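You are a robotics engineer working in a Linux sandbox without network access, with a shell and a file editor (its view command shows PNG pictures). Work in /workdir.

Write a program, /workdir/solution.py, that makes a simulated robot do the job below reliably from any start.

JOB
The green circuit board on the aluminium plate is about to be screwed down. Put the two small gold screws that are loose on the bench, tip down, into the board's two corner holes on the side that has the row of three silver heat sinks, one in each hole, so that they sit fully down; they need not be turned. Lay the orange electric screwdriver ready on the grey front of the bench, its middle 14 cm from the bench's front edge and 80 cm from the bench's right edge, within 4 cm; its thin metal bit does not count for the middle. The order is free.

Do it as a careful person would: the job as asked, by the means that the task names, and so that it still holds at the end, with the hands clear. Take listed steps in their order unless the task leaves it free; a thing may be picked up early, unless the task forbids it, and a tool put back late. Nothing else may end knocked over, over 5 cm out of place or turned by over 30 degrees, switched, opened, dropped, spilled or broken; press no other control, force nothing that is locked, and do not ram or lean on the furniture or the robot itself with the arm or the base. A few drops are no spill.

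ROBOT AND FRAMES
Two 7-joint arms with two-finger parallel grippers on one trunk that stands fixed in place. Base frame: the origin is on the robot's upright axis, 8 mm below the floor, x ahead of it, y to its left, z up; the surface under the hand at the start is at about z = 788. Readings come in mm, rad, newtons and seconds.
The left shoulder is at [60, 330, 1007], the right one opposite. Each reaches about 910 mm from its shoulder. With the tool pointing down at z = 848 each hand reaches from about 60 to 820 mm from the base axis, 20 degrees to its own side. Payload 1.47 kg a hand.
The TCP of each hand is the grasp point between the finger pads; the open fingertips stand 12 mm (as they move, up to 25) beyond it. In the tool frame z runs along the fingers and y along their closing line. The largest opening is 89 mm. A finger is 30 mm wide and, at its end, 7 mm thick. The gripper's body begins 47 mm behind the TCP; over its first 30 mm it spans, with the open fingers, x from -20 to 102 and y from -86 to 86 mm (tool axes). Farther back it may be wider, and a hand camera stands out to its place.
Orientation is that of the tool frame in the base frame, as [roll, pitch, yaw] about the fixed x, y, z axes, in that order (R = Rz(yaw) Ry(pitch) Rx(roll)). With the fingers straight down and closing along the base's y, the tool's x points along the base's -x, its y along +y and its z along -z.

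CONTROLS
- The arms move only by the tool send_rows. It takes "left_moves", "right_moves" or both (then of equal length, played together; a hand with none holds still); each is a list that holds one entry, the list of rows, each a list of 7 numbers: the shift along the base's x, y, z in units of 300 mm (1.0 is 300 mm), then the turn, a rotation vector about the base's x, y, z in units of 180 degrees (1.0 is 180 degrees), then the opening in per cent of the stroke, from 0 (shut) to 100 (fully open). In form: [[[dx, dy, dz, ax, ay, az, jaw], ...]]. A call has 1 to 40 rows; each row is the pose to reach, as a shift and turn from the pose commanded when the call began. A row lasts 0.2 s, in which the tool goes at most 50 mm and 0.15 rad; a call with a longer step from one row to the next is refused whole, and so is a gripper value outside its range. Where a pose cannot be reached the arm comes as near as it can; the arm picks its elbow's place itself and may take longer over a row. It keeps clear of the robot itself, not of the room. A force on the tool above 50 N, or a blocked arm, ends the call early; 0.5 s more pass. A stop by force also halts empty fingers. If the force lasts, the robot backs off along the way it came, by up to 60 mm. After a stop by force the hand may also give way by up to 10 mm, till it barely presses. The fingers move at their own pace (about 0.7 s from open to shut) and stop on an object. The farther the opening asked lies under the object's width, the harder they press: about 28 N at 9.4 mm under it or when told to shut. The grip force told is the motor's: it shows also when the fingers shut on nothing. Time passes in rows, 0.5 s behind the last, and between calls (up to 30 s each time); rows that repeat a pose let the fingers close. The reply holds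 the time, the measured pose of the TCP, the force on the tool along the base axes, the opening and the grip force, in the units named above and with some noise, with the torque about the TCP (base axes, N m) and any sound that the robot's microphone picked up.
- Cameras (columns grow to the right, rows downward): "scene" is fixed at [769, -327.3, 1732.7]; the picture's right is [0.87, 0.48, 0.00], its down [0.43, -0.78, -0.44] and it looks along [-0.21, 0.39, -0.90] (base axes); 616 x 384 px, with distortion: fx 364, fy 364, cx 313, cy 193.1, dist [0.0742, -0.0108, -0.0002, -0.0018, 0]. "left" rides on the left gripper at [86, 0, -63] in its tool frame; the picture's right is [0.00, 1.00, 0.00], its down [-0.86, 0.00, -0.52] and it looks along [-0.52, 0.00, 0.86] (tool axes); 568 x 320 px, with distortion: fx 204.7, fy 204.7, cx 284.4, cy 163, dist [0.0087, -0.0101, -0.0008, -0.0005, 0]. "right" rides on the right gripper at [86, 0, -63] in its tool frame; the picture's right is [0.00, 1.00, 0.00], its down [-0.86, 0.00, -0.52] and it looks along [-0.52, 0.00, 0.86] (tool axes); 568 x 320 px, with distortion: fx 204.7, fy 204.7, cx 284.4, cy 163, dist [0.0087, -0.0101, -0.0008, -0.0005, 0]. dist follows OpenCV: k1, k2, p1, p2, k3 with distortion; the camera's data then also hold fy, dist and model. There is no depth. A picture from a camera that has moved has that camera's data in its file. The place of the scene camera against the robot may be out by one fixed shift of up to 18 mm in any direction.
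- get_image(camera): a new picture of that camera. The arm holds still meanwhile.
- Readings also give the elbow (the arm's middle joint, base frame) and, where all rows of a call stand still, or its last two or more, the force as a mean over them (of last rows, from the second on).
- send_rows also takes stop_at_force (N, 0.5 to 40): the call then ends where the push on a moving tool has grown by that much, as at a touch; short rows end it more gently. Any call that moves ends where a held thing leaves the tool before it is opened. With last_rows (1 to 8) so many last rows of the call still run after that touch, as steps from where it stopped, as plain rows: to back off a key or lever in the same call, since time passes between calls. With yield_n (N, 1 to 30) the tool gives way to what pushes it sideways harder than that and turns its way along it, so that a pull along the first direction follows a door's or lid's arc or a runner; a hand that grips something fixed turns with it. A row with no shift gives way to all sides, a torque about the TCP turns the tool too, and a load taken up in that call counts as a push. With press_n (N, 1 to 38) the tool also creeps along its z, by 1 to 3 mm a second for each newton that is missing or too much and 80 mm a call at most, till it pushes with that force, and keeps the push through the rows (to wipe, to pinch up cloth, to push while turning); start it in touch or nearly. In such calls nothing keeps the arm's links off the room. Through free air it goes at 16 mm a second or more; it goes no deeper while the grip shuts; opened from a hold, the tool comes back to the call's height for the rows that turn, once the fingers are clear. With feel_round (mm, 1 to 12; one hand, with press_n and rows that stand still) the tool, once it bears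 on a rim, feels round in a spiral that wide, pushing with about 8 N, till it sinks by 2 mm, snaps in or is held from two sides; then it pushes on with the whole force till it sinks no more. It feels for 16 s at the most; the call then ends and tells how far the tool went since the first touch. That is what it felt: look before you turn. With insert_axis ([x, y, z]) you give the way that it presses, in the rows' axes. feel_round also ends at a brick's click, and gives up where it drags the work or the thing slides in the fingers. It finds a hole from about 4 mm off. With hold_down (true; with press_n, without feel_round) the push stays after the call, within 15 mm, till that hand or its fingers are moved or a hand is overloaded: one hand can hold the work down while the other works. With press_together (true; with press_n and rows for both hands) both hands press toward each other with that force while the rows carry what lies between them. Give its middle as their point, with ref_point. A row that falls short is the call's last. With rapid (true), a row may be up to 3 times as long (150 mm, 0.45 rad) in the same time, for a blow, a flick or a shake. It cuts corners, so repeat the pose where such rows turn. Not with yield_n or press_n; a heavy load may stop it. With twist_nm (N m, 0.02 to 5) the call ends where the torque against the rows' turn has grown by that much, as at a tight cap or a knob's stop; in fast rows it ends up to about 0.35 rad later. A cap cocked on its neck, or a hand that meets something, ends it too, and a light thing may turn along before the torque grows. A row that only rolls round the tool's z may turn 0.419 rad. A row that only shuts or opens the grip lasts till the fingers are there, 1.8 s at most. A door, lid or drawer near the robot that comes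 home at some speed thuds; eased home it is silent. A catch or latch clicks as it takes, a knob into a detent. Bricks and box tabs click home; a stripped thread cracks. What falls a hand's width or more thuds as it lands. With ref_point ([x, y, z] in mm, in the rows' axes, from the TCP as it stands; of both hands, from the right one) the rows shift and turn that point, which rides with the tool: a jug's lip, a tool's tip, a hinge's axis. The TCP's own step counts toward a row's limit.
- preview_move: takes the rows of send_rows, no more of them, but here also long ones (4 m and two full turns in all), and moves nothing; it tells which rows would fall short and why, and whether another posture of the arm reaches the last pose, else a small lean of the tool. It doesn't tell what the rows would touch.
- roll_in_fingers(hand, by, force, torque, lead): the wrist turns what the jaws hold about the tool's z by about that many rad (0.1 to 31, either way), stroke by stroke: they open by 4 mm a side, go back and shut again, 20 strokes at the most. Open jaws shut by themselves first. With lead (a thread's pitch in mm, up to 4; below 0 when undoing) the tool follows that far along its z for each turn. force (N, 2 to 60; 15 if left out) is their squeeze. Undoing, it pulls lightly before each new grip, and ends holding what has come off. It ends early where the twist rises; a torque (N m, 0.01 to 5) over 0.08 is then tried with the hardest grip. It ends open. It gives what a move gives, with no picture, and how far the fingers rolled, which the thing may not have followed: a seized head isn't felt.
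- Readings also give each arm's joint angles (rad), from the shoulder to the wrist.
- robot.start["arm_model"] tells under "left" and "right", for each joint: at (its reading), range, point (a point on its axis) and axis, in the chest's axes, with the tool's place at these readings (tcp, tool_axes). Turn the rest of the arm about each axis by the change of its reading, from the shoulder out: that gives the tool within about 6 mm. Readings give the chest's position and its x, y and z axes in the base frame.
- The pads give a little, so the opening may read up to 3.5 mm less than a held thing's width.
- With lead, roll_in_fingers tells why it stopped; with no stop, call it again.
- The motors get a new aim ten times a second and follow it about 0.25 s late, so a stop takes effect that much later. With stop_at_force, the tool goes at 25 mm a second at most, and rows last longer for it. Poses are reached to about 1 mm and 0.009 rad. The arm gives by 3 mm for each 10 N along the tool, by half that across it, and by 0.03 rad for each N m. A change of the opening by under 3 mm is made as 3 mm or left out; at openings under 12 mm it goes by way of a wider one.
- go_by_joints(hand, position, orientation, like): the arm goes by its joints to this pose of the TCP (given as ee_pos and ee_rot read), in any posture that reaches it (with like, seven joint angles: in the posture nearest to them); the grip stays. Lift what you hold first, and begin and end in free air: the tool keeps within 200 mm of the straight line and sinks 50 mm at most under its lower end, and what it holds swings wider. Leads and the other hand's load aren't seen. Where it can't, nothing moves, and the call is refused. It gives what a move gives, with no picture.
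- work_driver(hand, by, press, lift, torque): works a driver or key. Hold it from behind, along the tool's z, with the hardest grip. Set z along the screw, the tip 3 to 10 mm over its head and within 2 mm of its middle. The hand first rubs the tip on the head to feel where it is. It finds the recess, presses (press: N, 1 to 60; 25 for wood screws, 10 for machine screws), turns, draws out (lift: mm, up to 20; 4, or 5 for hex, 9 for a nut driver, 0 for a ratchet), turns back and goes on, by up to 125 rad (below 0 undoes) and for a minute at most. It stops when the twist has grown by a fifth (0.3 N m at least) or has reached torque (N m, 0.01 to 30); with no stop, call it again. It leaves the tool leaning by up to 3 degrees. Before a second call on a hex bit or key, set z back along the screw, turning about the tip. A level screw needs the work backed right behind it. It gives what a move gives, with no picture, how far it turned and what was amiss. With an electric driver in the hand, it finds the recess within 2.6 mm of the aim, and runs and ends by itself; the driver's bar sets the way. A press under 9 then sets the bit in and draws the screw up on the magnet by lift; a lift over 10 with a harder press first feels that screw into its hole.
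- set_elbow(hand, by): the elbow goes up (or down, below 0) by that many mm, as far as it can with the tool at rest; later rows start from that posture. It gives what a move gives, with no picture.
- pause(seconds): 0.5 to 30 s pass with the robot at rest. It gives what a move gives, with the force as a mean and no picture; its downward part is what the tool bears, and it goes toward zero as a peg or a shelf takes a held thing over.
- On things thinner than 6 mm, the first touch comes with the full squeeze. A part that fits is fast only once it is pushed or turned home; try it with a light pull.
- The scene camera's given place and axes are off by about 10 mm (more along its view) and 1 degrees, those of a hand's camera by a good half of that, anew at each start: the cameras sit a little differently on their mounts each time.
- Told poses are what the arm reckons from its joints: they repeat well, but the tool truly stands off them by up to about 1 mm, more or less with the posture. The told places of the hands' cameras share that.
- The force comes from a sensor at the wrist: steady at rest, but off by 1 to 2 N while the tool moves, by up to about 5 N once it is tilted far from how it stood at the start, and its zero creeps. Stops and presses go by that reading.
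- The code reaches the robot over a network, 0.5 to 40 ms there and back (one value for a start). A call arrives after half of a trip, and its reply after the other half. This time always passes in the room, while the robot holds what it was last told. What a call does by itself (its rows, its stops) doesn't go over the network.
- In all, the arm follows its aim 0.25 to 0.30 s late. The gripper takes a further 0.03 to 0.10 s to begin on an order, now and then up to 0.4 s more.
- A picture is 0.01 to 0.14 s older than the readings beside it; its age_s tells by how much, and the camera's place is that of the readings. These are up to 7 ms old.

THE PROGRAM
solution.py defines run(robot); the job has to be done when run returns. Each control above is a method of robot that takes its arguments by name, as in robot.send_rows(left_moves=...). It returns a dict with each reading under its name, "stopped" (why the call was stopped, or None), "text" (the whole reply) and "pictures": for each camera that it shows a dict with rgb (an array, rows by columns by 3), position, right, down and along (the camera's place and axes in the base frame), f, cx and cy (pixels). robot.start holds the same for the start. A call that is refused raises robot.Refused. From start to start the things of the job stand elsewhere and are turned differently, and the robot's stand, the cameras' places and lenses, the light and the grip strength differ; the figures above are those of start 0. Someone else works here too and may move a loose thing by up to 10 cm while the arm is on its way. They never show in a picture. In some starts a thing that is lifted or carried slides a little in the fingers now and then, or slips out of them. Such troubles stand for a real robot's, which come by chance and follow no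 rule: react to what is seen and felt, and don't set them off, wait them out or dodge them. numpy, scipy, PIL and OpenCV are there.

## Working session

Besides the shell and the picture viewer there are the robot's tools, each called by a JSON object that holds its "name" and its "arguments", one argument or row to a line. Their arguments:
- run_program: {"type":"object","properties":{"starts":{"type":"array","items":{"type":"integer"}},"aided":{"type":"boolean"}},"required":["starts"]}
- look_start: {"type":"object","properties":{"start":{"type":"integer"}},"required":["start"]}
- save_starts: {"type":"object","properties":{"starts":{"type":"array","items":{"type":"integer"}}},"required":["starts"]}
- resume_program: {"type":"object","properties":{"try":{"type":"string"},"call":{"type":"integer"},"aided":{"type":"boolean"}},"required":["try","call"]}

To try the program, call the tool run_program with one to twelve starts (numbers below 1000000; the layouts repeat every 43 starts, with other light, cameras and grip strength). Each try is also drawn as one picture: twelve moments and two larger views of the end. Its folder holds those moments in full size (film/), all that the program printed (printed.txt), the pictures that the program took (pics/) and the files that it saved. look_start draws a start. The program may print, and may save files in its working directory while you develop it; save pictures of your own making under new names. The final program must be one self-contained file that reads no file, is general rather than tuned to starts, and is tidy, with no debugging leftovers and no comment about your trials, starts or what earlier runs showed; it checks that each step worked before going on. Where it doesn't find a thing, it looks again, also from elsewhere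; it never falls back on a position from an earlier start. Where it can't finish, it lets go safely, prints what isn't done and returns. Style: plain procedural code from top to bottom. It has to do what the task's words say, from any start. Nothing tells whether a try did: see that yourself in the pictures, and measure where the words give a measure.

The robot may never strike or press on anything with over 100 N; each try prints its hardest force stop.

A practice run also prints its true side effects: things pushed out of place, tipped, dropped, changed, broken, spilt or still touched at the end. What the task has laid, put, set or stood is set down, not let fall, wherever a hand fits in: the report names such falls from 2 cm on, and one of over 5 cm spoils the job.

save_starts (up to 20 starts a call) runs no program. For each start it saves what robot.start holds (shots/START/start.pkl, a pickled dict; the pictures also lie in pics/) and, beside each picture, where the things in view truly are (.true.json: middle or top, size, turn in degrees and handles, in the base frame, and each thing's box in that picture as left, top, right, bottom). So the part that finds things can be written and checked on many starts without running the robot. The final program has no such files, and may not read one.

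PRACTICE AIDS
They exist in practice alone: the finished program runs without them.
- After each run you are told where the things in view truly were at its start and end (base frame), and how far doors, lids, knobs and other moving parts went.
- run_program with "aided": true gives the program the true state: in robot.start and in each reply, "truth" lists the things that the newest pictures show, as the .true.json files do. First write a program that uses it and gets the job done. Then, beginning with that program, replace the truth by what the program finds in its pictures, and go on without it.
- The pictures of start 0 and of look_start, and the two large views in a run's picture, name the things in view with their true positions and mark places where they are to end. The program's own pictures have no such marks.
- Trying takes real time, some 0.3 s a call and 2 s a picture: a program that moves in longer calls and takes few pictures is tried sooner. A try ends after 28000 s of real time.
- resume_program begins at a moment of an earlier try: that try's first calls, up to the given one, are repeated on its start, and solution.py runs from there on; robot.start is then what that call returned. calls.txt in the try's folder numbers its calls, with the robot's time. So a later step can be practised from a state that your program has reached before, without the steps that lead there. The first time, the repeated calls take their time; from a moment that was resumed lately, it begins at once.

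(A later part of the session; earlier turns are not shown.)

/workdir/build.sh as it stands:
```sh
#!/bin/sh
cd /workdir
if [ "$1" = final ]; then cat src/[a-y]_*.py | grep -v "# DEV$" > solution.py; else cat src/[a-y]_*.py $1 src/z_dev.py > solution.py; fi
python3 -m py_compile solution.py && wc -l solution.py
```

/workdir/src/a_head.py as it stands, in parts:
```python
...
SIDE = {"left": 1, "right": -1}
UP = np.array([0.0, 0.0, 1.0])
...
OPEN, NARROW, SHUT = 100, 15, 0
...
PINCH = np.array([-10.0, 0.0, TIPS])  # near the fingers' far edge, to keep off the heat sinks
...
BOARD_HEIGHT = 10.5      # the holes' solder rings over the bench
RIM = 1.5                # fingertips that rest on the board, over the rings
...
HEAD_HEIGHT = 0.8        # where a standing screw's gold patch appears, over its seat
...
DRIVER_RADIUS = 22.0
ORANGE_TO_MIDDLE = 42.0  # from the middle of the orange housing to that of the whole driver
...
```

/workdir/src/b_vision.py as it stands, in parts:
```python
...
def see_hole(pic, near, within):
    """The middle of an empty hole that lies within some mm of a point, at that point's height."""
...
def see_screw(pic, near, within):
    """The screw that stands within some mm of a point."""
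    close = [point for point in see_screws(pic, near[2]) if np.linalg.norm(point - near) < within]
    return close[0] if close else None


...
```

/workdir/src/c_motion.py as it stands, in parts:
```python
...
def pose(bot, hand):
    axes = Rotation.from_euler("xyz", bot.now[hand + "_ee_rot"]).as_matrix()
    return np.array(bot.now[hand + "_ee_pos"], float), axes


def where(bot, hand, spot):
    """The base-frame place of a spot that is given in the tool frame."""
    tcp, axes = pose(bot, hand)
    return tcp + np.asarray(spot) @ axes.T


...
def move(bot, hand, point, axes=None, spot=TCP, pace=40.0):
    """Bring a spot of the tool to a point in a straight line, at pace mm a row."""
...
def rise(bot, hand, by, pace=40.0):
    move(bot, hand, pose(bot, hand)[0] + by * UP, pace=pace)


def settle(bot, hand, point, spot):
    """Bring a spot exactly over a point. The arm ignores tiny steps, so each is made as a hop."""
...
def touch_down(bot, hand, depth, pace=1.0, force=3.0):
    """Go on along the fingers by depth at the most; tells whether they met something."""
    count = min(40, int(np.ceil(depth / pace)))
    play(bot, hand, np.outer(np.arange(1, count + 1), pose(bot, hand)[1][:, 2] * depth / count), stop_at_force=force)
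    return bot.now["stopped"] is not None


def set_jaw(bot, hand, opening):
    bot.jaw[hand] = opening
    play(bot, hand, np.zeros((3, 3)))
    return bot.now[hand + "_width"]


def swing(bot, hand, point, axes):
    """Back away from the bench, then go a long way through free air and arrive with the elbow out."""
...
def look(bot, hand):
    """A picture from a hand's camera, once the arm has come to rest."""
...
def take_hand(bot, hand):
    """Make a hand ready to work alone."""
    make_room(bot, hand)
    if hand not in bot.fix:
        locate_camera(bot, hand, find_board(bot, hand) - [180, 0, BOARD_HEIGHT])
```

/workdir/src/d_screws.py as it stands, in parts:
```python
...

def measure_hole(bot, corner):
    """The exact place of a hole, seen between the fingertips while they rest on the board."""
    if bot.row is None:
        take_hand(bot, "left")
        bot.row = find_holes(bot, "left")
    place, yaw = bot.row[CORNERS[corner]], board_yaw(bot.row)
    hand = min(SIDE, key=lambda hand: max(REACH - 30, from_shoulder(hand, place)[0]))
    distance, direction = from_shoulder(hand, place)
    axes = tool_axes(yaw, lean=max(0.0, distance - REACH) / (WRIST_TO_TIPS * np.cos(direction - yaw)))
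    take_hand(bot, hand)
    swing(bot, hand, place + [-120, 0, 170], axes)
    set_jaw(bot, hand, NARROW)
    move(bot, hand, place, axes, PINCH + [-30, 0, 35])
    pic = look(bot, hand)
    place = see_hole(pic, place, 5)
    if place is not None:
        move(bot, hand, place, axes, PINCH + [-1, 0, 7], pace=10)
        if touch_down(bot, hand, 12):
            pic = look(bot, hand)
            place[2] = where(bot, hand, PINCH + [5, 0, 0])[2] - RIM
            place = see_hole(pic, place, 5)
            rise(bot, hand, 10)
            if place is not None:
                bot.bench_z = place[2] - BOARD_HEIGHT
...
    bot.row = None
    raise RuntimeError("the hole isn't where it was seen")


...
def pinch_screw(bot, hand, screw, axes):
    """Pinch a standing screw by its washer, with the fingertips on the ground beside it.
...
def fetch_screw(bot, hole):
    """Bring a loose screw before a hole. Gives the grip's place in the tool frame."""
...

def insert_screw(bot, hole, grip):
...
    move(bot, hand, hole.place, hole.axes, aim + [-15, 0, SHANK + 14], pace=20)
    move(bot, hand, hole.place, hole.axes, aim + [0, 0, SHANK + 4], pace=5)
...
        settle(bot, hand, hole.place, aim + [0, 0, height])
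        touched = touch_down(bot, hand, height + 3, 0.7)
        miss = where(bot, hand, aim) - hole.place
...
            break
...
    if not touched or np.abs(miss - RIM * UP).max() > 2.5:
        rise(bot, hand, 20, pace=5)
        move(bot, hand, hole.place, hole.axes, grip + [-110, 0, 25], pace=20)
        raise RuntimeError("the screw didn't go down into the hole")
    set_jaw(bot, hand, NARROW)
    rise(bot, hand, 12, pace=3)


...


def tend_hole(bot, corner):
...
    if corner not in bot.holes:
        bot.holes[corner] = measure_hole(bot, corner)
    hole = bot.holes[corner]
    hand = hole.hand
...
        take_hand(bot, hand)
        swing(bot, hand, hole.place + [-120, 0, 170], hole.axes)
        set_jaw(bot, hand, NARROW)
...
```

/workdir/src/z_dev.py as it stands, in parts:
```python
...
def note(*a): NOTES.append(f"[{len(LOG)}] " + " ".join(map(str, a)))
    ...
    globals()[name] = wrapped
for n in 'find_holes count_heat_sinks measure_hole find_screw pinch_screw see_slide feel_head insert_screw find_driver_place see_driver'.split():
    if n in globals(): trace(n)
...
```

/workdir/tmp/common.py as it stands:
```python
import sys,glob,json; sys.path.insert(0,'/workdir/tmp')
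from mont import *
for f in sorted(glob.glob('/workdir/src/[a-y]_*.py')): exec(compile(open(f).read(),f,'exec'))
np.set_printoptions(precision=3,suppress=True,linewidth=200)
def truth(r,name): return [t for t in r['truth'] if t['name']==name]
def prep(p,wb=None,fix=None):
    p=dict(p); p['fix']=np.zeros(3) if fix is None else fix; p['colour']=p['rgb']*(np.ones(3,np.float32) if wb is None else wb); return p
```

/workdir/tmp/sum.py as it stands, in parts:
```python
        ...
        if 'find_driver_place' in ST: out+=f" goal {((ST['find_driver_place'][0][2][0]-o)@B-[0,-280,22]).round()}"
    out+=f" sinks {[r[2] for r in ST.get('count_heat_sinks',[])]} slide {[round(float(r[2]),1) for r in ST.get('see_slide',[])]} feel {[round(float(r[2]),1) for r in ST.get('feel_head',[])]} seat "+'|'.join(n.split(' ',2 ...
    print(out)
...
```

```bash
cd /workdir && cat runs/017_start*/notes.txt | cut -c1-160
```

```text
[29] EXP 1.2 2.6 6.2 f 0.1 w 6.6 6.6 6.6 shut [ 0 -1  0] 0 up 0 0 down 1.8 0 rel [ 0 -1  0] 0 0.0
[36] EXP 2.2 2.3 6.2 f 1.3 w 5.9 5.5 5.5 shut [ 0 -1  0] 0 up 0 0 down 2.6 0 rel [ 0 -1  0] 0 0.0
[43] EXP 1.6 2.8 5.6 f 2.5 w 5.1 4.7 4.7 shut [ 0 -1  0] 0 up 0 0 down 3.8 0 rel [-1  0  0] 0 0.0
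[50] EXP 2.4 2.4 5.6 f 0.1 w 5.9 5.9 5.9 shut [-1 -1  0] 0 up 0 0 down 2.3 0 rel [-1 -1  0] 0 0.0
[57] EXP 2.1 3.9 5 f 21.8 w 0.0 3.9 0.0 shut [-1 -1  0] 1 up 0 0 down 4.1 0 rel [ 0 -1  0] 0 0.0
[64] EXP 2.8 3.6 5 f 0.7 w 3.9 3.9 3.9 shut [ 0 -1  0] 0 up 0 0 down 4.2 0 rel [-1 -1  0] 0 0.0
[71] EXP 1.9 3.8 4.4 f 21.7 w 0.0 3.9 0.0 shut [ 0 -1  0] 0 up 0 0 down 4.0 0 rel [ 0 -2  0] 0 0.0
[85] EXP 2.1 4.1 4.4 f 22.1 w 0.0 3.9 3.9 shut [0 0 0] 0 up 0 0 down 4.1 0 rel [0 0 0] 0 0.0
[92] EXP 2.0 4.1 3.8 f 21.5 w 0.0 3.9 0.0 shut [0 0 0] 0 up 0 0 down 4.1 0 rel [0 0 0] 0 0.0
[99] EXP 2.6 3.7 3.8 f 22.4 w 0.0 3.9 3.9 shut [0 1 0] 0 up 0 0 down 4.0 0 rel [0 1 0] 0 0.0
[106] EXP 1.1 1.2 3 f 16.3 w 7.0 7.0 7.0 shut [2 1 2] 5 up 12 5 down -0.5 0 rel [2 1 0] 0 1.0
[120] EXP 2.4 3.9 3 f 22.0 w 0.0 3.9 3.9 shut [1 0 0] 0 up 0 0 down 4.1 0 rel [1 0 0] 0 0.0
[137] EXP 1.5 2.1 6.2 f 1.1 w 6.2 5.9 5.9 shut [0 0 0] 0 up 0 0 down 2.7 0 rel [0 0 0] 0 -2.0
[144] EXP 2.3 2.4 6.2 f 0.2 w 5.9 5.9 5.9 shut [0 1 0] 0 up 0 0 down 2.2 0 rel [0 0 0] 0 0.0
[151] EXP 1.3 3.7 5.6 f 1.7 w 5.9 6.2 6.2 shut [0 0 2] 41 up 0 0 down 4.8 0 rel [ 1 -2  0] 0 0.0
[165] EXP 3.3 3.4 5.6 f 1.9 w 4.7 4.7 4.7 shut [0 0 0] 0 up 0 0 down 3.3 0 rel [0 1 0] 0 0.0
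[172] EXP 2.2 4.4 5 f 0.0 w 3.9 3.9 3.9 shut [ 0 -1  1] 7 up 0 0 down 4.4 1 rel [ 0 -1  0] 0 0.0
[179] EXP 2.5 2.5 5 f 0.0 w 5.9 5.9 1.2 shut [0 0 0] 0 up 0 0 down 4.2 0 rel [0 0 0] 0 1.0
[186] EXP 2.3 4.1 4.4 f 22.0 w 0.0 3.9 0.0 shut [0 0 0] 0 up 0 0 down 4.0 0 rel [0 0 0] 0 0.0
[193] EXP 3.5 4.0 4.4 f 22.1 w 0.0 3.9 3.9 shut [0 1 0] 0 up 0 0 down 4.3 0 rel [0 1 0] 0 0.0
[200] EXP 2.2 4.1 3.8 f 22.0 w 0.0 3.9 0.0 shut [0 0 0] 0 up 0 0 down 4.4 0 rel [0 0 0] 0 0.0
[207] EXP 2.4 4.1 3.8 f 21.5 w 0.0 3.9 0.0 shut [0 0 0] 0 up 0 0 down 4.3 0 rel [0 0 0] 0 0.0
[214] EXP 1.6 4.0 3 f 22.4 w 0.0 3.9 0.0 shut [1 0 0] 0 up 0 0 down 4.1 0 rel [1 0 0] 0 0.0
[221] EXP 3.0 4.0 3 f 22.4 w 0.0 3.9 3.9 shut [1 1 0] 0 up 0 0 down 3.7 0 rel [1 1 0] 0 0.0
[29] EXP 2.0 2.6 6.2 f 0.7 w 6.0 5.6 5.6 shut [ 0 -1  0] 0 up 0 0 down 4.1 0 rel [-1 -1  0] 0 0.0
[36] EXP 1.7 2.8 6.2 f 1.3 w 5.2 5.2 5.2 shut [ 0 -1  0] 0 up 0 0 down 3.4 0 rel [0 0 0] 0 0.0
[43] EXP 2.0 1.3 5.6 f 24.3 w 7.2 7.2 7.2 shut [ 0 -1  0] 4 up 11 4 down 1.3 0 rel [22 20  8] 134 183.0
[60] EXP 1.3 1.5 6.2 f 1.7 w 7.2 6.8 6.4 shut [0 0 0] 1 up 9 8 down 2.6 0 rel [0 0 0] 0 0.0
[67] EXP 2.8 3.0 6.2 f 0.1 w 6.4 6.4 6.4 shut [0 0 0] 0 up 0 0 down 2.0 0 rel [0 0 0] 0 0.0
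[74] EXP 1.6 2.2 5.6 f 1.4 w 6.0 6.0 6.4 shut [0 0 0] 4 up 10 4 down 2.2 0 rel [0 0 0] 0 0.0
[81] EXP 3.2 2.3 5.6 f 0.1 w 6.0 6.0 6.4 shut [0 0 0] 0 up 0 0 down 2.0 0 rel [0 0 0] 0 0.0
[88] EXP 1.3 2.3 5 f 24.0 w 6.4 6.4 6.4 shut [0 2 1] 21 up 10 21 down 2.2 1 rel [0 2 0] 0 -2.0
[102] EXP 2.5 4.5 5 f 0.1 w 4.0 4.0 4.0 shut [ 0 -2  0] 0 up 0 0 down 4.1 0 rel [ 0 -1  0] 0 0.0
[109] EXP 1.4 4.3 4.4 f 11.6 w 0.0 4.4 0.0 shut [ 0 -1  0] 3 up 0 0 down 4.1 0 rel [ 1 -1  0] 0 0.0
[116] EXP 2.5 4.0 4.4 f 0.2 w 4.0 4.0 4.0 shut [1 0 0] 4 up 0 0 down 4.0 0 rel [1 0 0] 0 0.0
[123] EXP 1.5 1.3 3.8 f 0.1 w 2.0 3.2 3.2 shut [ 4  0 41] 29 up -775 -1 down -0.3 -775 rel [-525  -88 -775] -1 0
```

```bash
cd /workdir && python3 - <<'E'
p='src/d_screws.py'; s=open(p).read()
a=s.index('def look_sidelong'); b=s.index('def measure_hole')
s=s[:a]+s[b:]
s=s.replace('''                hole = SimpleNamespace(hand=hand, place=place, axes=axes, side=SIDE[corner])
                hole.sidelong = see_hole(look_sidelong(bot, hole), place, 7)
                if hole.sidelong is not None:
                    bot.bench_z = place[2] - BOARD_HEIGHT
                    return hole
''','''                bot.bench_z = place[2] - BOARD_HEIGHT
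                return SimpleNamespace(hand=hand, place=place, axes=axes, side=SIDE[corner], seated=None)
''')
a=s.index('def insert_screw')
s=s[:a]+'''def insert_screw(bot, hole, grip):
    """Lower the shank along the hole's far side till the fingers rest on the board, and let go."""
    hand, aim = hole.hand, grip + [FAR_SIDE, 0, 0]
    move(bot, hand, hole.place, hole.axes, aim + [-15, 0, SHANK + 14], pace=20)
    move(bot, hand, hole.place, hole.axes, aim + [0, 0, SHANK + 4], pace=5)
    for height in [SHANK + 2] + [RIM + 3] * 7:
        settle(bot, hand, hole.place, aim + [0, 0, height])
        touched = touch_down(bot, hand, height + 3, 0.7)
        miss = where(bot, hand, aim) - hole.place
        if np.abs(miss[:2]).max() < 0.3:
            break
    note("miss", miss.round(2))  # DEV
    if not touched or np.abs(miss - RIM * UP).max() > 2.5:
        rise(bot, hand, 20, pace=5)
        move(bot, hand, hole.place, hole.axes, grip + [-110, 0, 25], pace=20)
        raise RuntimeError("the screw didn't go down into the hole")
    set_jaw(bot, hand, NARROW)
    rise(bot, hand, 12, pace=3)


def feel_head(bot, hole):
    """How high the screw's head stands over the board, by a light touch with the shut fingers."""
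    set_jaw(bot, hole.hand, SHUT)
    move(bot, hole.hand, hole.place, hole.axes, PINCH + [0, 0, RIM + 7], pace=3)
    touch_down(bot, hole.hand, 9, 0.5, force=2)
    height = where(bot, hole.hand, PINCH)[2] - hole.place[2] - RIM
    rise(bot, hole.hand, 10, pace=3)
    set_jaw(bot, hole.hand, NARROW)
    return height


def tend_hole(bot, corner):
    """True where a screw is seen and felt to be fully down in a corner hole; else puts one in."""
    if corner not in bot.holes:
        bot.holes[corner] = measure_hole(bot, corner)
    hole = bot.holes[corner]
    hand = hole.hand
    if np.linalg.norm(pose(bot, hand)[0] - hole.place) > 60:
        take_hand(bot, hand)
        swing(bot, hand, hole.place + [-120, 0, 170], hole.axes)
        set_jaw(bot, hand, NARROW)
        move(bot, hand, hole.place, hole.axes, PINCH + [-30, 0, 35])
    move(bot, hand, hole.place, hole.axes, PINCH + [0, 0, 14], pace=20)
    pic = look(bot, hand)
    screw = see_screw(pic, hole.place, 15)
    if screw is None:
        if see_hole(pic, hole.place, 3) is None:
            del bot.holes[corner]
            raise RuntimeError("neither the hole nor a screw is where the hole was")
        insert_screw(bot, hole, fetch_screw(bot, hole))
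        return False
    note("seat", corner, ((screw - hole.place) @ hole.axes)[:2].round(1))  # DEV
    if hole.seated is not None and np.linalg.norm(screw - hole.seated) < 1:
        return True
    if np.linalg.norm(screw - hole.place) < 4 and feel_head(bot, hole) < SEATED:
        hole.seated = screw
        return False
    grip = pinch_screw(bot, hand, see_screw(pic, hole.place + (RIM + HEAD_HEIGHT) * UP, 20), hole.axes)
    if grip is None:
        raise RuntimeError("the screw stands proud of the board and the fingers get no hold of it")
    rise(bot, hand, 15, pace=3)
    insert_screw(bot, hole, grip)
    return False
'''
open(p,'w').write(s)
p='src/a_head.py'; s=open(p).read()
a=s.index("SHANK, WASHER"); b=s.index("DRIVER_RADIUS")
s=s[:a]+"SHANK = 8.0              # a held screw's tip beyond the fingertips\nFAR_SIDE = 1.1           # so far past its middle, the hole's wall steadies a screw as it is let go\nSEATED = 3.0             # the head of a screw that is fully down stands less high over the board\n"+s[b:]
open(p,'w').write(s)
p='src/z_dev.py'; s=open(p).read(); s=s.replace("see_slide insert_screw","see_slide feel_head insert_screw"); open(p,'w').write(s)
p='tmp/sum.py'; s=open(p).read(); s=s.replace(" seat \"+"," feel {[round(float(r[2]),1) for r in ST.get('feel_head',[])]} seat \"+"); open(p,'w').write(s)
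E
./build.sh
```

```text
779 solution.py
```

{"name": "run_program", "arguments": {
  "starts": [43,44,45,46,47,48,49,50,51,53,54,55],
  "aided": true
}}

```text
start 43: the program ran to its end; ended at 739 s after 628 calls; force stops 0; side effects: set screw was dropped, not set down; picture: runs/018_start43/film.png
truly, at the start (base frame, mm): near left screw hole top [707.0, 196.0, 795.0], turned -94.0 degrees; near right screw hole top [704.0, 29.0, 795.0], turned -94.0 degrees; electric screwdriver middle [589.0, -227.0, 808.0], turned -95.0 degrees; grey bench front top [480.0, 275.0, 786.0], turned -94.0 degrees; direction switch middle [586.0, -223.0, 832.0], slid to 0.0 (shut 0.0, open 9.0); torque ring middle [596.0, -126.0, 808.0], turned to -0.0 degrees (shut -60.0, open 60.0); screwdriver bit middle [600.0, -85.0, 808.0], turned to -0.0 degrees (shut 0.0, open 360.0); screwdriver trigger middle [616.0, -183.0, 808.0], turned to -0.0 degrees (shut 0.0, open 6.0)
truly, at the end (base frame, mm): near left screw hole top [707.0, 196.0, 795.0], turned -94.0 degrees; near right screw hole top [704.0, 29.0, 795.0], turned -94.0 degrees; electric screwdriver middle [480.0, 1.0, 808.0], turned -94.0 degrees; grey bench front top [480.0, 275.0, 786.0], turned -94.0 degrees; screwdriver bit middle [487.0, 143.0, 808.0], turned to -0.0 degrees (shut 0.0, open 360.0); bright blue parts bin middle [683.0, 505.0, 809.0], turned -96.0 degrees
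truly, parts that move: direction switch slides from 0 (shut) to 9 (open) mm: 0 at the start, 0 to 0 on the way, 0 at the end; torque ring turns from -60 (shut) to 60 (open) degrees: -0 at the start, -0 to -0 on the way, 0 at the end; screwdriver bit turns from 0 (shut) to 360 (open) degrees: -0 at the start, -0 to -0 on the way, -0 at the end; screwdriver trigger turns from 0 (shut) to 6 (open) degrees: -0 at the start, -0 to -0 on the way, -0 at the end; air screwdriver bit turns from 0 (shut) to 360 (open) degrees: 0 at the start, 0 to 0 on the way, 0 at the end; air screwdriver lever turns from 0 (shut) to 6 (open) degrees: -0 at the start, -0 to -0 on the way, -0 at the end
Not done: the screw for the right corner hole (no loose screw is to be seen).

start 44: the program ran to its end; ended at 348 s after 263 calls; force stops 0; side effects: none; picture: runs/018_start44/film.png
truly, at the start (base frame, mm): near left screw hole top [643.0, -4.0, 781.0], turned -97.0 degrees; board screw middle [443.0, -59.0, 771.0], turned -97.0 degrees; near right screw hole top [632.0, -171.0, 781.0], turned -97.0 degrees; electric screwdriver middle [503.0, -321.0, 794.0], turned -87.0 degrees; grey bench front top [419.0, 84.0, 772.0], turned -97.0 degrees; direction switch middle [500.0, -317.0, 818.0], slid to 0.0 (shut 0.0, open 9.0); screwdriver trigger middle [523.0, -273.0, 794.0], turned to -0.0 degrees (shut 0.0, open 6.0); torque ring middle [494.0, -220.0, 794.0], turned to -0.0 degrees (shut -60.0, open 60.0); screwdriver bit middle [492.0, -179.0, 794.0], turned to -0.0 degrees (shut 0.0, open 360.0); air screwdriver bit middle [689.0, -318.0, 780.0], turned to 0.0 degrees (shut 0.0, open 360.0); coiled air hose middle [824.0, -438.0, 1031.0]; small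 panel lug middle [753.0, -418.0, 774.0], turned -177.0 degrees; sensor lead middle [768.0, -287.0, 787.0]; sensor lead middle [769.0, -283.0, 787.0]; aluminium chassis plate middle [727.0, -118.0, 819.0], turned -94.0 degrees; air screwdriver middle [787.0, -326.0, 780.0], turned -4.0 degrees
truly, at the end (base frame, mm): board screw middle [642.0, -4.0, 780.0], turned -98.0 degrees; near left screw hole top [643.0, -4.0, 781.0], turned -97.0 degrees; board screw middle [632.0, -171.0, 780.0], turned -100.0 degrees; near right screw hole top [632.0, -171.0, 781.0], turned -97.0 degrees; electric screwdriver middle [402.0, -180.0, 794.0], turned -97.0 degrees; grey bench front top [419.0, 84.0, 772.0], turned -97.0 degrees; direction switch middle [399.0, -176.0, 818.0], slid to 0.0 (shut 0.0, open 9.0); screwdriver trigger middle [429.0, -136.0, 794.0], turned to -0.0 degrees (shut 0.0, open 6.0); bright blue parts bin middle [632.0, 306.0, 795.0], turned -99.0 degrees; white screw pot middle [683.0, 537.0, 789.0], turned -97.0 degrees
truly, parts that move: direction switch slides from 0 (shut) to 9 (open) mm: 0 at the start, 0 to 0 on the way, 0 at the end; screwdriver trigger turns from 0 (shut) to 6 (open) degrees: -0 at the start, -0 to -0 on the way, -0 at the end; torque ring turns from -60 (shut) to 60 (open) degrees: -0 at the start, -0 to -0 on the way, 0 at the end; screwdriver bit turns from 0 (shut) to 360 (open) degrees: -0 at the start, -0 to -0 on the way, -0 at the end; air screwdriver bit turns from 0 (shut) to 360 (open) degrees: 0 at the start, 0 to 0 on the way, 0 at the end

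start 45: the program ran to its end; ended at 330 s after 262 calls; force stops 0; side effects: none; picture: runs/018_start45/film.png
truly, at the start (base frame, mm): board screw middle [407.0, 150.0, 769.0], turned -93.0 degrees; near left screw hole top [593.0, 47.0, 779.0], turned -93.0 degrees; board screw middle [397.0, -19.0, 769.0], turned -93.0 degrees; near right screw hole top [592.0, -120.0, 779.0], turned -93.0 degrees; electric screwdriver middle [482.0, -292.0, 792.0], turned -94.0 degrees; grey bench front top [365.0, 123.0, 770.0], turned -93.0 degrees; direction switch middle [479.0, -288.0, 816.0], slid to 0.0 (shut 0.0, open 9.0); screwdriver trigger middle [507.0, -247.0, 792.0], turned to -0.0 degrees (shut 0.0, open 6.0); torque ring middle [486.0, -191.0, 792.0], turned to -0.0 degrees (shut -60.0, open 60.0); screwdriver bit middle [489.0, -150.0, 792.0], turned to -0.0 degrees (shut 0.0, open 360.0); bright blue parts bin middle [565.0, 356.0, 793.0], turned -95.0 degrees; air screwdriver bit middle [657.0, -264.0, 778.0], turned to 0.0 degrees (shut 0.0, open 360.0); dark blue parts bin middle [640.0, 345.0, 790.0], turned -95.0 degrees; power board middle [665.0, -37.0, 809.0], turned -90.0 degrees; coiled air hose middle [799.0, -376.0, 1030.0]; aluminium chassis plate middle [684.0, -62.0, 817.0], turned -90.0 degrees
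truly, at the end (base frame, mm): board screw middle [594.0, 47.0, 778.0], turned -86.0 degrees; near left screw hole top [593.0, 47.0, 779.0], turned -93.0 degrees; board screw middle [592.0, -120.0, 778.0], turned -95.0 degrees; near right screw hole top [592.0, -120.0, 779.0], turned -93.0 degrees; electric screwdriver middle [359.0, -146.0, 792.0], turned -94.0 degrees; grey bench front top [365.0, 123.0, 770.0], turned -93.0 degrees; bright blue parts bin middle [565.0, 356.0, 793.0], turned -95.0 degrees; white screw pot middle [604.0, 589.0, 787.0], turned -93.0 degrees; dark blue parts bin middle [640.0, 345.0, 790.0], turned -95.0 degrees; screwdriver cord middle [586.0, -675.0, 775.0]; screwdriver trigger middle [384.0, -101.0, 792.0], turned to -0.0 degrees (shut 0.0, open 6.0); lid middle [595.0, 685.0, 775.0], turned -93.0 degrees
truly, parts that move: direction switch slides from 0 (shut) to 9 (open) mm: 0 at the start, 0 to 0 on the way, 0 at the end; screwdriver trigger turns from 0 (shut) to 6 (open) degrees: -0 at the start, -0 to -0 on the way, -0 at the end; torque ring turns from -60 (shut) to 60 (open) degrees: -0 at the start, -0 to -0 on the way, -0 at the end; screwdriver bit turns from 0 (shut) to 360 (open) degrees: -0 at the start, -0 to -0 on the way, 0 at the end; air screwdriver bit turns from 0 (shut) to 360 (open) degrees: 0 at the start, 0 to 0 on the way, 0 at the end

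start 46: the program ran to its end; ended at 295 s after 238 calls; force stops 0; side effects: none; picture: runs/018_start46/film.png
truly, at the start (base frame, mm): near left screw hole top [658.0, 315.0, 782.0], turned -85.0 degrees; near right screw hole top [682.0, 150.0, 782.0], turned -85.0 degrees; electric screwdriver middle [657.0, -109.0, 794.0], turned -136.0 degrees; grey bench front top [421.0, 356.0, 773.0], turned -85.0 degrees; direction switch middle [658.0, -104.0, 819.0], slid to 0.0 (shut 0.0, open 9.0); screwdriver trigger middle [706.0, -92.0, 794.0], turned to -0.0 degrees (shut 0.0, open 6.0); torque ring middle [727.0, -36.0, 794.0], turned to 0.0 degrees (shut -60.0, open 60.0); screwdriver bit middle [756.0, -8.0, 794.0], turned to -0.0 degrees (shut 0.0, open 360.0); air screwdriver bit middle [769.0, 18.0, 781.0], turned to 0.0 degrees (shut 0.0, open 360.0); power board middle [742.0, 243.0, 812.0], turned -82.0 degrees; aluminium chassis plate middle [764.0, 222.0, 820.0], turned -82.0 degrees
truly, at the end (base frame, mm): board screw middle [658.0, 315.0, 781.0], turned -85.0 degrees; near left screw hole top [658.0, 315.0, 782.0], turned -85.0 degrees; board screw middle [682.0, 150.0, 781.0], turned -86.0 degrees; near right screw hole top [682.0, 150.0, 782.0], turned -85.0 degrees; electric screwdriver middle [657.0, -109.0, 794.0], turned -136.0 degrees; grey bench front top [421.0, 356.0, 773.0], turned -85.0 degrees; bright blue parts bin middle [583.0, 616.0, 795.0], turned -87.0 degrees
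truly, parts that move: direction switch slides from 0 (shut) to 9 (open) mm: 0 at the start, 0 to 0 on the way, 0 at the end; screwdriver trigger turns from 0 (shut) to 6 (open) degrees: -0 at the start, -0 to -0 on the way, -0 at the end; torque ring turns from -60 (shut) to 60 (open) degrees: 0 at the start, 0 to 0 on the way, 0 at the end; screwdriver bit turns from 0 (shut) to 360 (open) degrees: -0 at the start, -0 to -0 on the way, -0 at the end; air screwdriver bit turns from 0 (shut) to 360 (open) degrees: 0 at the start, 0 to 0 on the way, 0 at the end
Not done: the electric driver (it found no way there; nothing moved).

start 47: the program ran to its end; ended at 535 s after 409 calls; force stops 0; side effects: none; picture: runs/018_start47/film.png
truly, at the start (base frame, mm): near left screw hole top [683.0, 65.0, 785.0], turned -94.0 degrees; board screw middle [486.0, 0.0, 774.0], turned -94.0 degrees; near right screw hole top [681.0, -102.0, 785.0], turned -94.0 degrees; electric screwdriver middle [608.0, -370.0, 798.0], turned -98.0 degrees; grey bench front top [455.0, 142.0, 776.0], turned -94.0 degrees; direction switch middle [605.0, -366.0, 822.0], slid to 0.0 (shut 0.0, open 9.0); torque ring middle [619.0, -270.0, 798.0], turned to -0.0 degrees (shut -60.0, open 60.0); screwdriver trigger middle [636.0, -327.0, 798.0], turned to -0.0 degrees (shut 0.0, open 6.0); screwdriver bit middle [624.0, -229.0, 798.0], turned to -0.0 degrees (shut 0.0, open 360.0); air screwdriver bit middle [746.0, -246.0, 784.0], turned to 0.0 degrees (shut 0.0, open 360.0); coiled air hose middle [887.0, -359.0, 1035.0]; small panel lug middle [815.0, -342.0, 778.0], turned -174.0 degrees; sensor lead middle [823.0, -210.0, 791.0]; sensor lead middle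 [824.0, -206.0, 791.0]; aluminium chassis plate middle [773.0, -44.0, 823.0], turned -91.0 degrees; thermistor wire middle [824.0, -129.0, 831.0]
truly, at the end (base frame, mm): board screw middle [683.0, 65.0, 784.0], turned -112.0 degrees; near left screw hole top [683.0, 65.0, 785.0], turned -94.0 degrees; board screw middle [672.0, -105.0, 776.0], turned 75.0 degrees; near right screw hole top [681.0, -102.0, 785.0], turned -94.0 degrees; electric screwdriver middle [455.0, -121.0, 798.0], turned -93.0 degrees; grey bench front top [455.0, 142.0, 776.0], turned -94.0 degrees; bright blue parts bin middle [656.0, 374.0, 799.0], turned -96.0 degrees
truly, parts that move: direction switch slides from 0 (shut) to 9 (open) mm: 0 at the start, 0 to 0 on the way, 0 at the end; torque ring turns from -60 (shut) to 60 (open) degrees: -0 at the start, -0 to -0 on the way, -0 at the end; screwdriver trigger turns from 0 (shut) to 6 (open) degrees: -0 at the start, -0 to -0 on the way, -0 at the end; screwdriver bit turns from 0 (shut) to 360 (open) degrees: -0 at the start, -0 to -0 on the way, 0 at the end; air screwdriver bit turns from 0 (shut) to 360 (open) degrees: 0 at the start, 0 to 0 on the way, 0 at the end; air screwdriver lever turns from 0 (shut) to 6 (open) degrees: -0 at the start, -0 to -0 on the way, -0 at the end
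Not done: the screw for the right corner hole (the right hand was stopped: stopped in row 1 (right hand): the held thing left the tool; the commanded pose is now the measured one).

start 48: the program ran to its end; ended at 283 s after 226 calls; force stops 0; side effects: none; picture: runs/018_start48/film.png
truly, at the start (base frame, mm): board screw middle [404.0, 235.0, 779.0], turned -94.0 degrees; near left screw hole top [589.0, 129.0, 790.0], turned -94.0 degrees; board screw middle [392.0, 65.0, 779.0], turned -94.0 degrees; near right screw hole top [586.0, -38.0, 790.0], turned -94.0 degrees; electric screwdriver middle [527.0, -264.0, 802.0], turned -153.0 degrees; grey bench front top [362.0, 208.0, 780.0], turned -94.0 degrees; direction switch middle [529.0, -259.0, 826.0], slid to 0.0 (shut 0.0, open 9.0); screwdriver trigger middle [579.0, -262.0, 802.0], turned to -0.0 degrees (shut 0.0, open 6.0); torque ring middle [615.0, -215.0, 802.0], turned to 0.0 degrees (shut -60.0, open 60.0); screwdriver bit middle [652.0, -196.0, 802.0], turned to -0.0 degrees (shut 0.0, open 360.0); air screwdriver bit middle [650.0, -182.0, 789.0], turned to 0.0 degrees (shut 0.0, open 360.0); aluminium chassis plate middle [678.0, 20.0, 828.0], turned -91.0 degrees; power board middle [660.0, 44.0, 820.0], turned -91.0 degrees; thermistor wire middle [729.0, -66.0, 836.0]; sensor lead middle [728.0, -147.0, 796.0]; sensor lead middle [728.0, -143.0, 796.0]
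truly, at the end (base frame, mm): board screw middle [589.0, 129.0, 789.0], turned -114.0 degrees; near left screw hole top [589.0, 129.0, 790.0], turned -94.0 degrees; board screw middle [586.0, -37.0, 789.0], turned -113.0 degrees; near right screw hole top [586.0, -38.0, 790.0], turned -94.0 degrees; grey bench front top [362.0, 208.0, 780.0], turned -94.0 degrees; bright blue parts bin middle [564.0, 439.0, 803.0], turned -96.0 degrees; screwdriver cord middle [578.0, -589.0, 785.0]; dark blue parts bin middle [638.0, 427.0, 800.0], turned -96.0 degrees; white screw pot middle [605.0, 672.0, 797.0], turned -94.0 degrees
truly, parts that move: direction switch slides from 0 (shut) to 9 (open) mm: 0 at the start, 0 to 0 on the way, 0 at the end; screwdriver trigger turns from 0 (shut) to 6 (open) degrees: -0 at the start, -0 to -0 on the way, -0 at the end; torque ring turns from -60 (shut) to 60 (open) degrees: 0 at the start, 0 to 0 on the way, 0 at the end; screwdriver bit turns from 0 (shut) to 360 (open) degrees: -0 at the start, -0 to -0 on the way, -0 at the end; air screwdriver bit turns from 0 (shut) to 360 (open) degrees: 0 at the start, 0 to 0 on the way, 0 at the end; air screwdriver lever turns from 0 (shut) to 6 (open) degrees: -0 at the start, -0 to -0 on the way, -0 at the end

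start 49: the program ran to its end; ended at 273 s after 218 calls; force stops 0; side effects: none; picture: runs/018_start49/film.png
truly, at the start (base frame, mm): near left screw hole top [620.0, 124.0, 782.0], turned -86.0 degrees; near right screw hole top [641.0, -41.0, 782.0], turned -86.0 degrees; electric screwdriver middle [586.0, -236.0, 795.0], turned -168.0 degrees; grey bench front top [384.0, 169.0, 773.0], turned -86.0 degrees; direction switch middle [589.0, -232.0, 819.0], slid to 0.0 (shut 0.0, open 9.0); screwdriver trigger middle [636.0, -248.0, 795.0], turned to -0.0 degrees (shut 0.0, open 6.0); bright blue parts bin middle [551.0, 427.0, 796.0], turned -88.0 degrees; torque ring middle [684.0, -212.0, 795.0], turned to 0.0 degrees (shut -60.0, open 60.0); dark blue parts bin middle [626.0, 426.0, 793.0], turned -87.0 degrees; screwdriver bit middle [724.0, -204.0, 795.0], turned to -0.0 degrees (shut 0.0, open 360.0); air screwdriver bit middle [725.0, -175.0, 781.0], turned to 0.0 degrees (shut 0.0, open 360.0); power board middle [702.0, 50.0, 812.0], turned -83.0 degrees; dark green screw box middle [710.0, 407.0, 799.0], turned -87.0 degrees; aluminium chassis plate middle [724.0, 29.0, 820.0], turned -83.0 degrees
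truly, at the end (base frame, mm): board screw middle [620.0, 124.0, 781.0], turned -117.0 degrees; near left screw hole top [620.0, 124.0, 782.0], turned -86.0 degrees; board screw middle [641.0, -42.0, 781.0], turned -107.0 degrees; near right screw hole top [641.0, -41.0, 782.0], turned -86.0 degrees; electric screwdriver middle [413.0, -98.0, 795.0], turned -86.0 degrees; grey bench front top [384.0, 169.0, 773.0], turned -86.0 degrees; bright blue parts bin middle [551.0, 427.0, 796.0], turned -88.0 degrees; dark blue parts bin middle [626.0, 426.0, 793.0], turned -87.0 degrees; white screw pot middle [558.0, 663.0, 789.0], turned -86.0 degrees
truly, parts that move: direction switch slides from 0 (shut) to 9 (open) mm: 0 at the start, 0 to 0 on the way, 0 at the end; screwdriver trigger turns from 0 (shut) to 6 (open) degrees: -0 at the start, -0 to -0 on the way, -0 at the end; torque ring turns from -60 (shut) to 60 (open) degrees: 0 at the start, 0 to 0 on the way, 0 at the end; screwdriver bit turns from 0 (shut) to 360 (open) degrees: -0 at the start, -0 to -0 on the way, -0 at the end; air screwdriver bit turns from 0 (shut) to 360 (open) degrees: 0 at the start, 0 to 0 on the way, 0 at the end; air screwdriver lever turns from 0 (shut) to 6 (open) degrees: -0 at the start, -0 to -0 on the way, -0 at the end

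start 50: the program ran to its end; ended at 403 s after 321 calls; force stops 0; side effects: none; picture: runs/018_start50/film.png
truly, at the start (base frame, mm): near left screw hole top [604.0, 231.0, 785.0], turned -89.0 degrees; near right screw hole top [616.0, 65.0, 785.0], turned -89.0 degrees; electric screwdriver middle [488.0, -92.0, 797.0], turned -105.0 degrees; grey bench front top [371.0, 289.0, 775.0], turned -89.0 degrees; direction switch middle [486.0, -88.0, 821.0], slid to 0.0 (shut 0.0, open 9.0); screwdriver trigger middle [521.0, -53.0, 797.0], turned to -0.0 degrees (shut 0.0, open 6.0); torque ring middle [510.0, 6.0, 797.0], turned to -0.0 degrees (shut -60.0, open 60.0); screwdriver bit middle [521.0, 46.0, 797.0], turned to -0.0 degrees (shut 0.0, open 360.0); air screwdriver bit middle [692.0, -74.0, 784.0], turned to 0.0 degrees (shut 0.0, open 360.0); aluminium chassis plate middle [703.0, 130.0, 823.0], turned -86.0 degrees; coiled air hose middle [842.0, -175.0, 1035.0]; power board middle [682.0, 153.0, 815.0], turned -86.0 degrees; thermistor wire middle [761.0, 49.0, 831.0]; bright blue parts bin middle [552.0, 537.0, 798.0], turned -91.0 degrees; sensor lead middle [767.0, -32.0, 791.0]; sensor lead middle [767.0, -28.0, 791.0]
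truly, at the end (base frame, mm): board screw middle [604.0, 231.0, 784.0], turned -108.0 degrees; near left screw hole top [604.0, 231.0, 785.0], turned -89.0 degrees; board screw middle [616.0, 65.0, 784.0], turned -129.0 degrees; near right screw hole top [616.0, 65.0, 785.0], turned -89.0 degrees; electric screwdriver middle [390.0, 18.0, 797.0], turned -90.0 degrees; grey bench front top [371.0, 289.0, 775.0], turned -89.0 degrees; bright blue parts bin middle [552.0, 537.0, 798.0], turned -91.0 degrees; screwdriver bit middle [386.0, 161.0, 797.0], turned to 0.0 degrees (shut 0.0, open 360.0); dark blue parts bin middle [627.0, 532.0, 795.0], turned -90.0 degrees; torque ring middle [386.0, 119.0, 797.0], turned to -0.0 degrees (shut -60.0, open 60.0); screwdriver cord middle [655.0, -490.0, 781.0]
truly, parts that move: direction switch slides from 0 (shut) to 9 (open) mm: 0 at the start, 0 to 0 on the way, 0 at the end; screwdriver trigger turns from 0 (shut) to 6 (open) degrees: -0 at the start, -0 to -0 on the way, -0 at the end; torque ring turns from -60 (shut) to 60 (open) degrees: -0 at the start, -0 to -0 on the way, -0 at the end; screwdriver bit turns from 0 (shut) to 360 (open) degrees: -0 at the start, -0 to -0 on the way, 0 at the end; air screwdriver bit turns from 0 (shut) to 360 (open) degrees: 0 at the start, 0 to 0 on the way, 0 at the end

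start 51: the program ran to its end; ended at 534 s after 402 calls; force stops 0; side effects: none; picture: runs/018_start51/film.png
truly, at the start (base frame, mm): near left screw hole top [621.0, 102.0, 784.0], turned -89.0 degrees; near right screw hole top [634.0, -65.0, 784.0], turned -89.0 degrees; electric screwdriver middle [578.0, -342.0, 797.0], turned -118.0 degrees; grey bench front top [388.0, 159.0, 775.0], turned -89.0 degrees; direction switch middle [577.0, -337.0, 821.0], slid to 0.0 (shut 0.0, open 9.0); torque ring middle [622.0, -251.0, 797.0], turned to -0.0 degrees (shut -60.0, open 60.0); screwdriver trigger middle [619.0, -310.0, 797.0], turned to -0.0 degrees (shut 0.0, open 6.0); screwdriver bit middle [641.0, -214.0, 797.0], turned to -0.0 degrees (shut 0.0, open 360.0); power board middle [700.0, 24.0, 814.0], turned -86.0 degrees; air screwdriver bit middle [710.0, -203.0, 783.0], turned to 0.0 degrees (shut 0.0, open 360.0)
truly, at the end (base frame, mm): board screw middle [621.0, 101.0, 783.0], turned -86.0 degrees; near left screw hole top [621.0, 102.0, 784.0], turned -89.0 degrees; board screw middle [633.0, -65.0, 783.0], turned 109.0 degrees; near right screw hole top [634.0, -65.0, 784.0], turned -89.0 degrees; electric screwdriver middle [408.0, -111.0, 797.0], turned -90.0 degrees; grey bench front top [388.0, 159.0, 775.0], turned -89.0 degrees; bright blue parts bin middle [568.0, 407.0, 798.0], turned -91.0 degrees; dark blue parts bin middle [643.0, 403.0, 795.0], turned -90.0 degrees
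truly, parts that move: direction switch slides from 0 (shut) to 9 (open) mm: 0 at the start, 0 to 0 on the way, 0 at the end; torque ring turns from -60 (shut) to 60 (open) degrees: -0 at the start, -0 to -0 on the way, -0 at the end; screwdriver trigger turns from 0 (shut) to 6 (open) degrees: -0 at the start, -0 to -0 on the way, -0 at the end; screwdriver bit turns from 0 (shut) to 360 (open) degrees: -0 at the start, -0 to -0 on the way, 0 at the end; air screwdriver bit turns from 0 (shut) to 360 (open) degrees: 0 at the start, 0 to 0 on the way, 0 at the end; air screwdriver lever turns from 0 (shut) to 6 (open) degrees: -0 at the start, -0 to -0 on the way, -0 at the end

start 53: the program ran to its end; ended at 335 s after 264 calls; force stops 0; side effects: none; picture: runs/018_start53/film.png
truly, at the start (base frame, mm): near left screw hole top [698.0, 170.0, 781.0], turned -88.0 degrees; near right screw hole top [712.0, 4.0, 781.0], turned -88.0 degrees; electric screwdriver middle [707.0, -267.0, 793.0], turned -85.0 degrees; grey bench front top [463.0, 224.0, 771.0], turned -88.0 degrees; screwdriver bit middle [692.0, -126.0, 793.0], turned to -0.0 degrees (shut 0.0, open 360.0); torque ring middle [695.0, -167.0, 793.0], turned to -0.0 degrees (shut -60.0, open 60.0); direction switch middle [703.0, -263.0, 817.0], slid to 0.0 (shut 0.0, open 9.0); screwdriver trigger middle [725.0, -218.0, 793.0], turned to -0.0 degrees (shut 0.0, open 6.0); power board middle [777.0, 93.0, 811.0], turned -85.0 degrees; bright blue parts bin middle [640.0, 475.0, 794.0], turned -90.0 degrees; air screwdriver bit middle [791.0, -133.0, 780.0], turned to 0.0 degrees (shut 0.0, open 360.0)
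truly, at the end (base frame, mm): board screw middle [697.0, 170.0, 780.0], turned -104.0 degrees; near left screw hole top [698.0, 170.0, 781.0], turned -88.0 degrees; board screw middle [712.0, 3.0, 780.0], turned -101.0 degrees; near right screw hole top [712.0, 4.0, 781.0], turned -88.0 degrees; electric screwdriver middle [482.0, -45.0, 793.0], turned -88.0 degrees; grey bench front top [463.0, 224.0, 771.0], turned -88.0 degrees; bright blue parts bin middle [640.0, 475.0, 794.0], turned -90.0 degrees
truly, parts that move: screwdriver bit turns from 0 (shut) to 360 (open) degrees: -0 at the start, -0 to -0 on the way, -0 at the end; torque ring turns from -60 (shut) to 60 (open) degrees: -0 at the start, -0 to -0 on the way, 0 at the end; direction switch slides from 0 (shut) to 9 (open) mm: 0 at the start, 0 to 0 on the way, 0 at the end; screwdriver trigger turns from 0 (shut) to 6 (open) degrees: -0 at the start, -0 to -0 on the way, -0 at the end; air screwdriver bit turns from 0 (shut) to 360 (open) degrees: 0 at the start, 0 to 0 on the way, 0 at the end

start 54: the program ran to its end; ended at 579 s after 520 calls; force stops 0; side effects: none; picture: runs/018_start54/film.png
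truly, at the start (base frame, mm): near left screw hole top [724.0, 84.0, 783.0], turned -91.0 degrees; near right screw hole top [729.0, -83.0, 783.0], turned -91.0 degrees; electric screwdriver middle [699.0, -343.0, 795.0], turned -57.0 degrees; grey bench front top [493.0, 151.0, 774.0], turned -91.0 degrees; screwdriver bit middle [618.0, -226.0, 795.0], turned to -0.0 degrees (shut 0.0, open 360.0); torque ring middle [641.0, -260.0, 795.0], turned to -0.0 degrees (shut -60.0, open 60.0); screwdriver trigger middle [692.0, -291.0, 795.0], turned to -0.0 degrees (shut 0.0, open 6.0)
truly, at the end (base frame, mm): board screw middle [723.0, 84.0, 782.0], turned -96.0 degrees; near left screw hole top [724.0, 84.0, 783.0], turned -91.0 degrees; near right screw hole top [729.0, -83.0, 783.0], turned -91.0 degrees; electric screwdriver middle [496.0, -117.0, 795.0], turned -91.0 degrees; grey bench front top [493.0, 151.0, 774.0], turned -91.0 degrees; direction switch middle [493.0, -113.0, 820.0], slid to 0.0 (shut 0.0, open 9.0); bright blue parts bin middle [683.0, 392.0, 796.0], turned -93.0 degrees
truly, parts that move: screwdriver bit turns from 0 (shut) to 360 (open) degrees: -0 at the start, -0 to -0 on the way, 0 at the end; torque ring turns from -60 (shut) to 60 (open) degrees: -0 at the start, -0 to -0 on the way, -0 at the end; screwdriver trigger turns from 0 (shut) to 6 (open) degrees: -0 at the start, -0 to -0 on the way, -0 at the end; air screwdriver bit turns from 0 (shut) to 360 (open) degrees: 0 at the start, 0 to 0 on the way, 0 at the end; direction switch slides from 0 (shut) to 9 (open) mm: 0 at the start, 0 to 0 on the way, 0 at the end; air screwdriver lever turns from 0 (shut) to 6 (open) degrees: -0 at the start, -0 to -0 on the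 way, -0 at the end
Not done: the screw for the right corner hole (no loose screw is to be seen).

start 55: the program ran to its end; ended at 857 s after 654 calls; force stops 0; side effects: none; picture: runs/018_start55/film.png
truly, at the start (base frame, mm): near left screw hole top [698.0, 113.0, 780.0], turned -93.0 degrees; near right screw hole top [697.0, -54.0, 780.0], turned -93.0 degrees; electric screwdriver middle [594.0, -306.0, 792.0], turned -135.0 degrees; grey bench front top [469.0, 187.0, 770.0], turned -93.0 degrees; direction switch middle [595.0, -301.0, 817.0], slid to 0.0 (shut 0.0, open 9.0); screwdriver trigger middle [643.0, -288.0, 792.0], turned to -0.0 degrees (shut 0.0, open 6.0); torque ring middle [663.0, -232.0, 792.0], turned to 0.0 degrees (shut -60.0, open 60.0); screwdriver bit middle [693.0, -203.0, 792.0], turned to -0.0 degrees (shut 0.0, open 360.0); air screwdriver bit middle [764.0, -198.0, 779.0], turned to 0.0 degrees (shut 0.0, open 360.0)
truly, at the end (base frame, mm): board screw middle [697.0, 113.0, 779.0], turned -94.0 degrees; near left screw hole top [698.0, 113.0, 780.0], turned -93.0 degrees; near right screw hole top [697.0, -54.0, 780.0], turned -93.0 degrees; electric screwdriver middle [461.0, -83.0, 792.0], turned -93.0 degrees; grey bench front top [469.0, 187.0, 770.0], turned -93.0 degrees; bright blue parts bin middle [667.0, 421.0, 793.0], turned -95.0 degrees
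truly, parts that move: direction switch slides from 0 (shut) to 9 (open) mm: 0 at the start, 0 to 0 on the way, 0 at the end; screwdriver trigger turns from 0 (shut) to 6 (open) degrees: -0 at the start, -0 to -0 on the way, -0 at the end; torque ring turns from -60 (shut) to 60 (open) degrees: 0 at the start, 0 to 0 on the way, 0 at the end; screwdriver bit turns from 0 (shut) to 360 (open) degrees: -0 at the start, -0 to -0 on the way, -0 at the end; air screwdriver bit turns from 0 (shut) to 360 (open) degrees: 0 at the start, 0 to 0 on the way, 0 at the end; air screwdriver lever turns from 0 (shut) to 6 (open) degrees: -0 at the start, -0 to -0 on the way, -0 at the end
Not done: the screw for the right corner hole (it wasn't seen to be in place).
```

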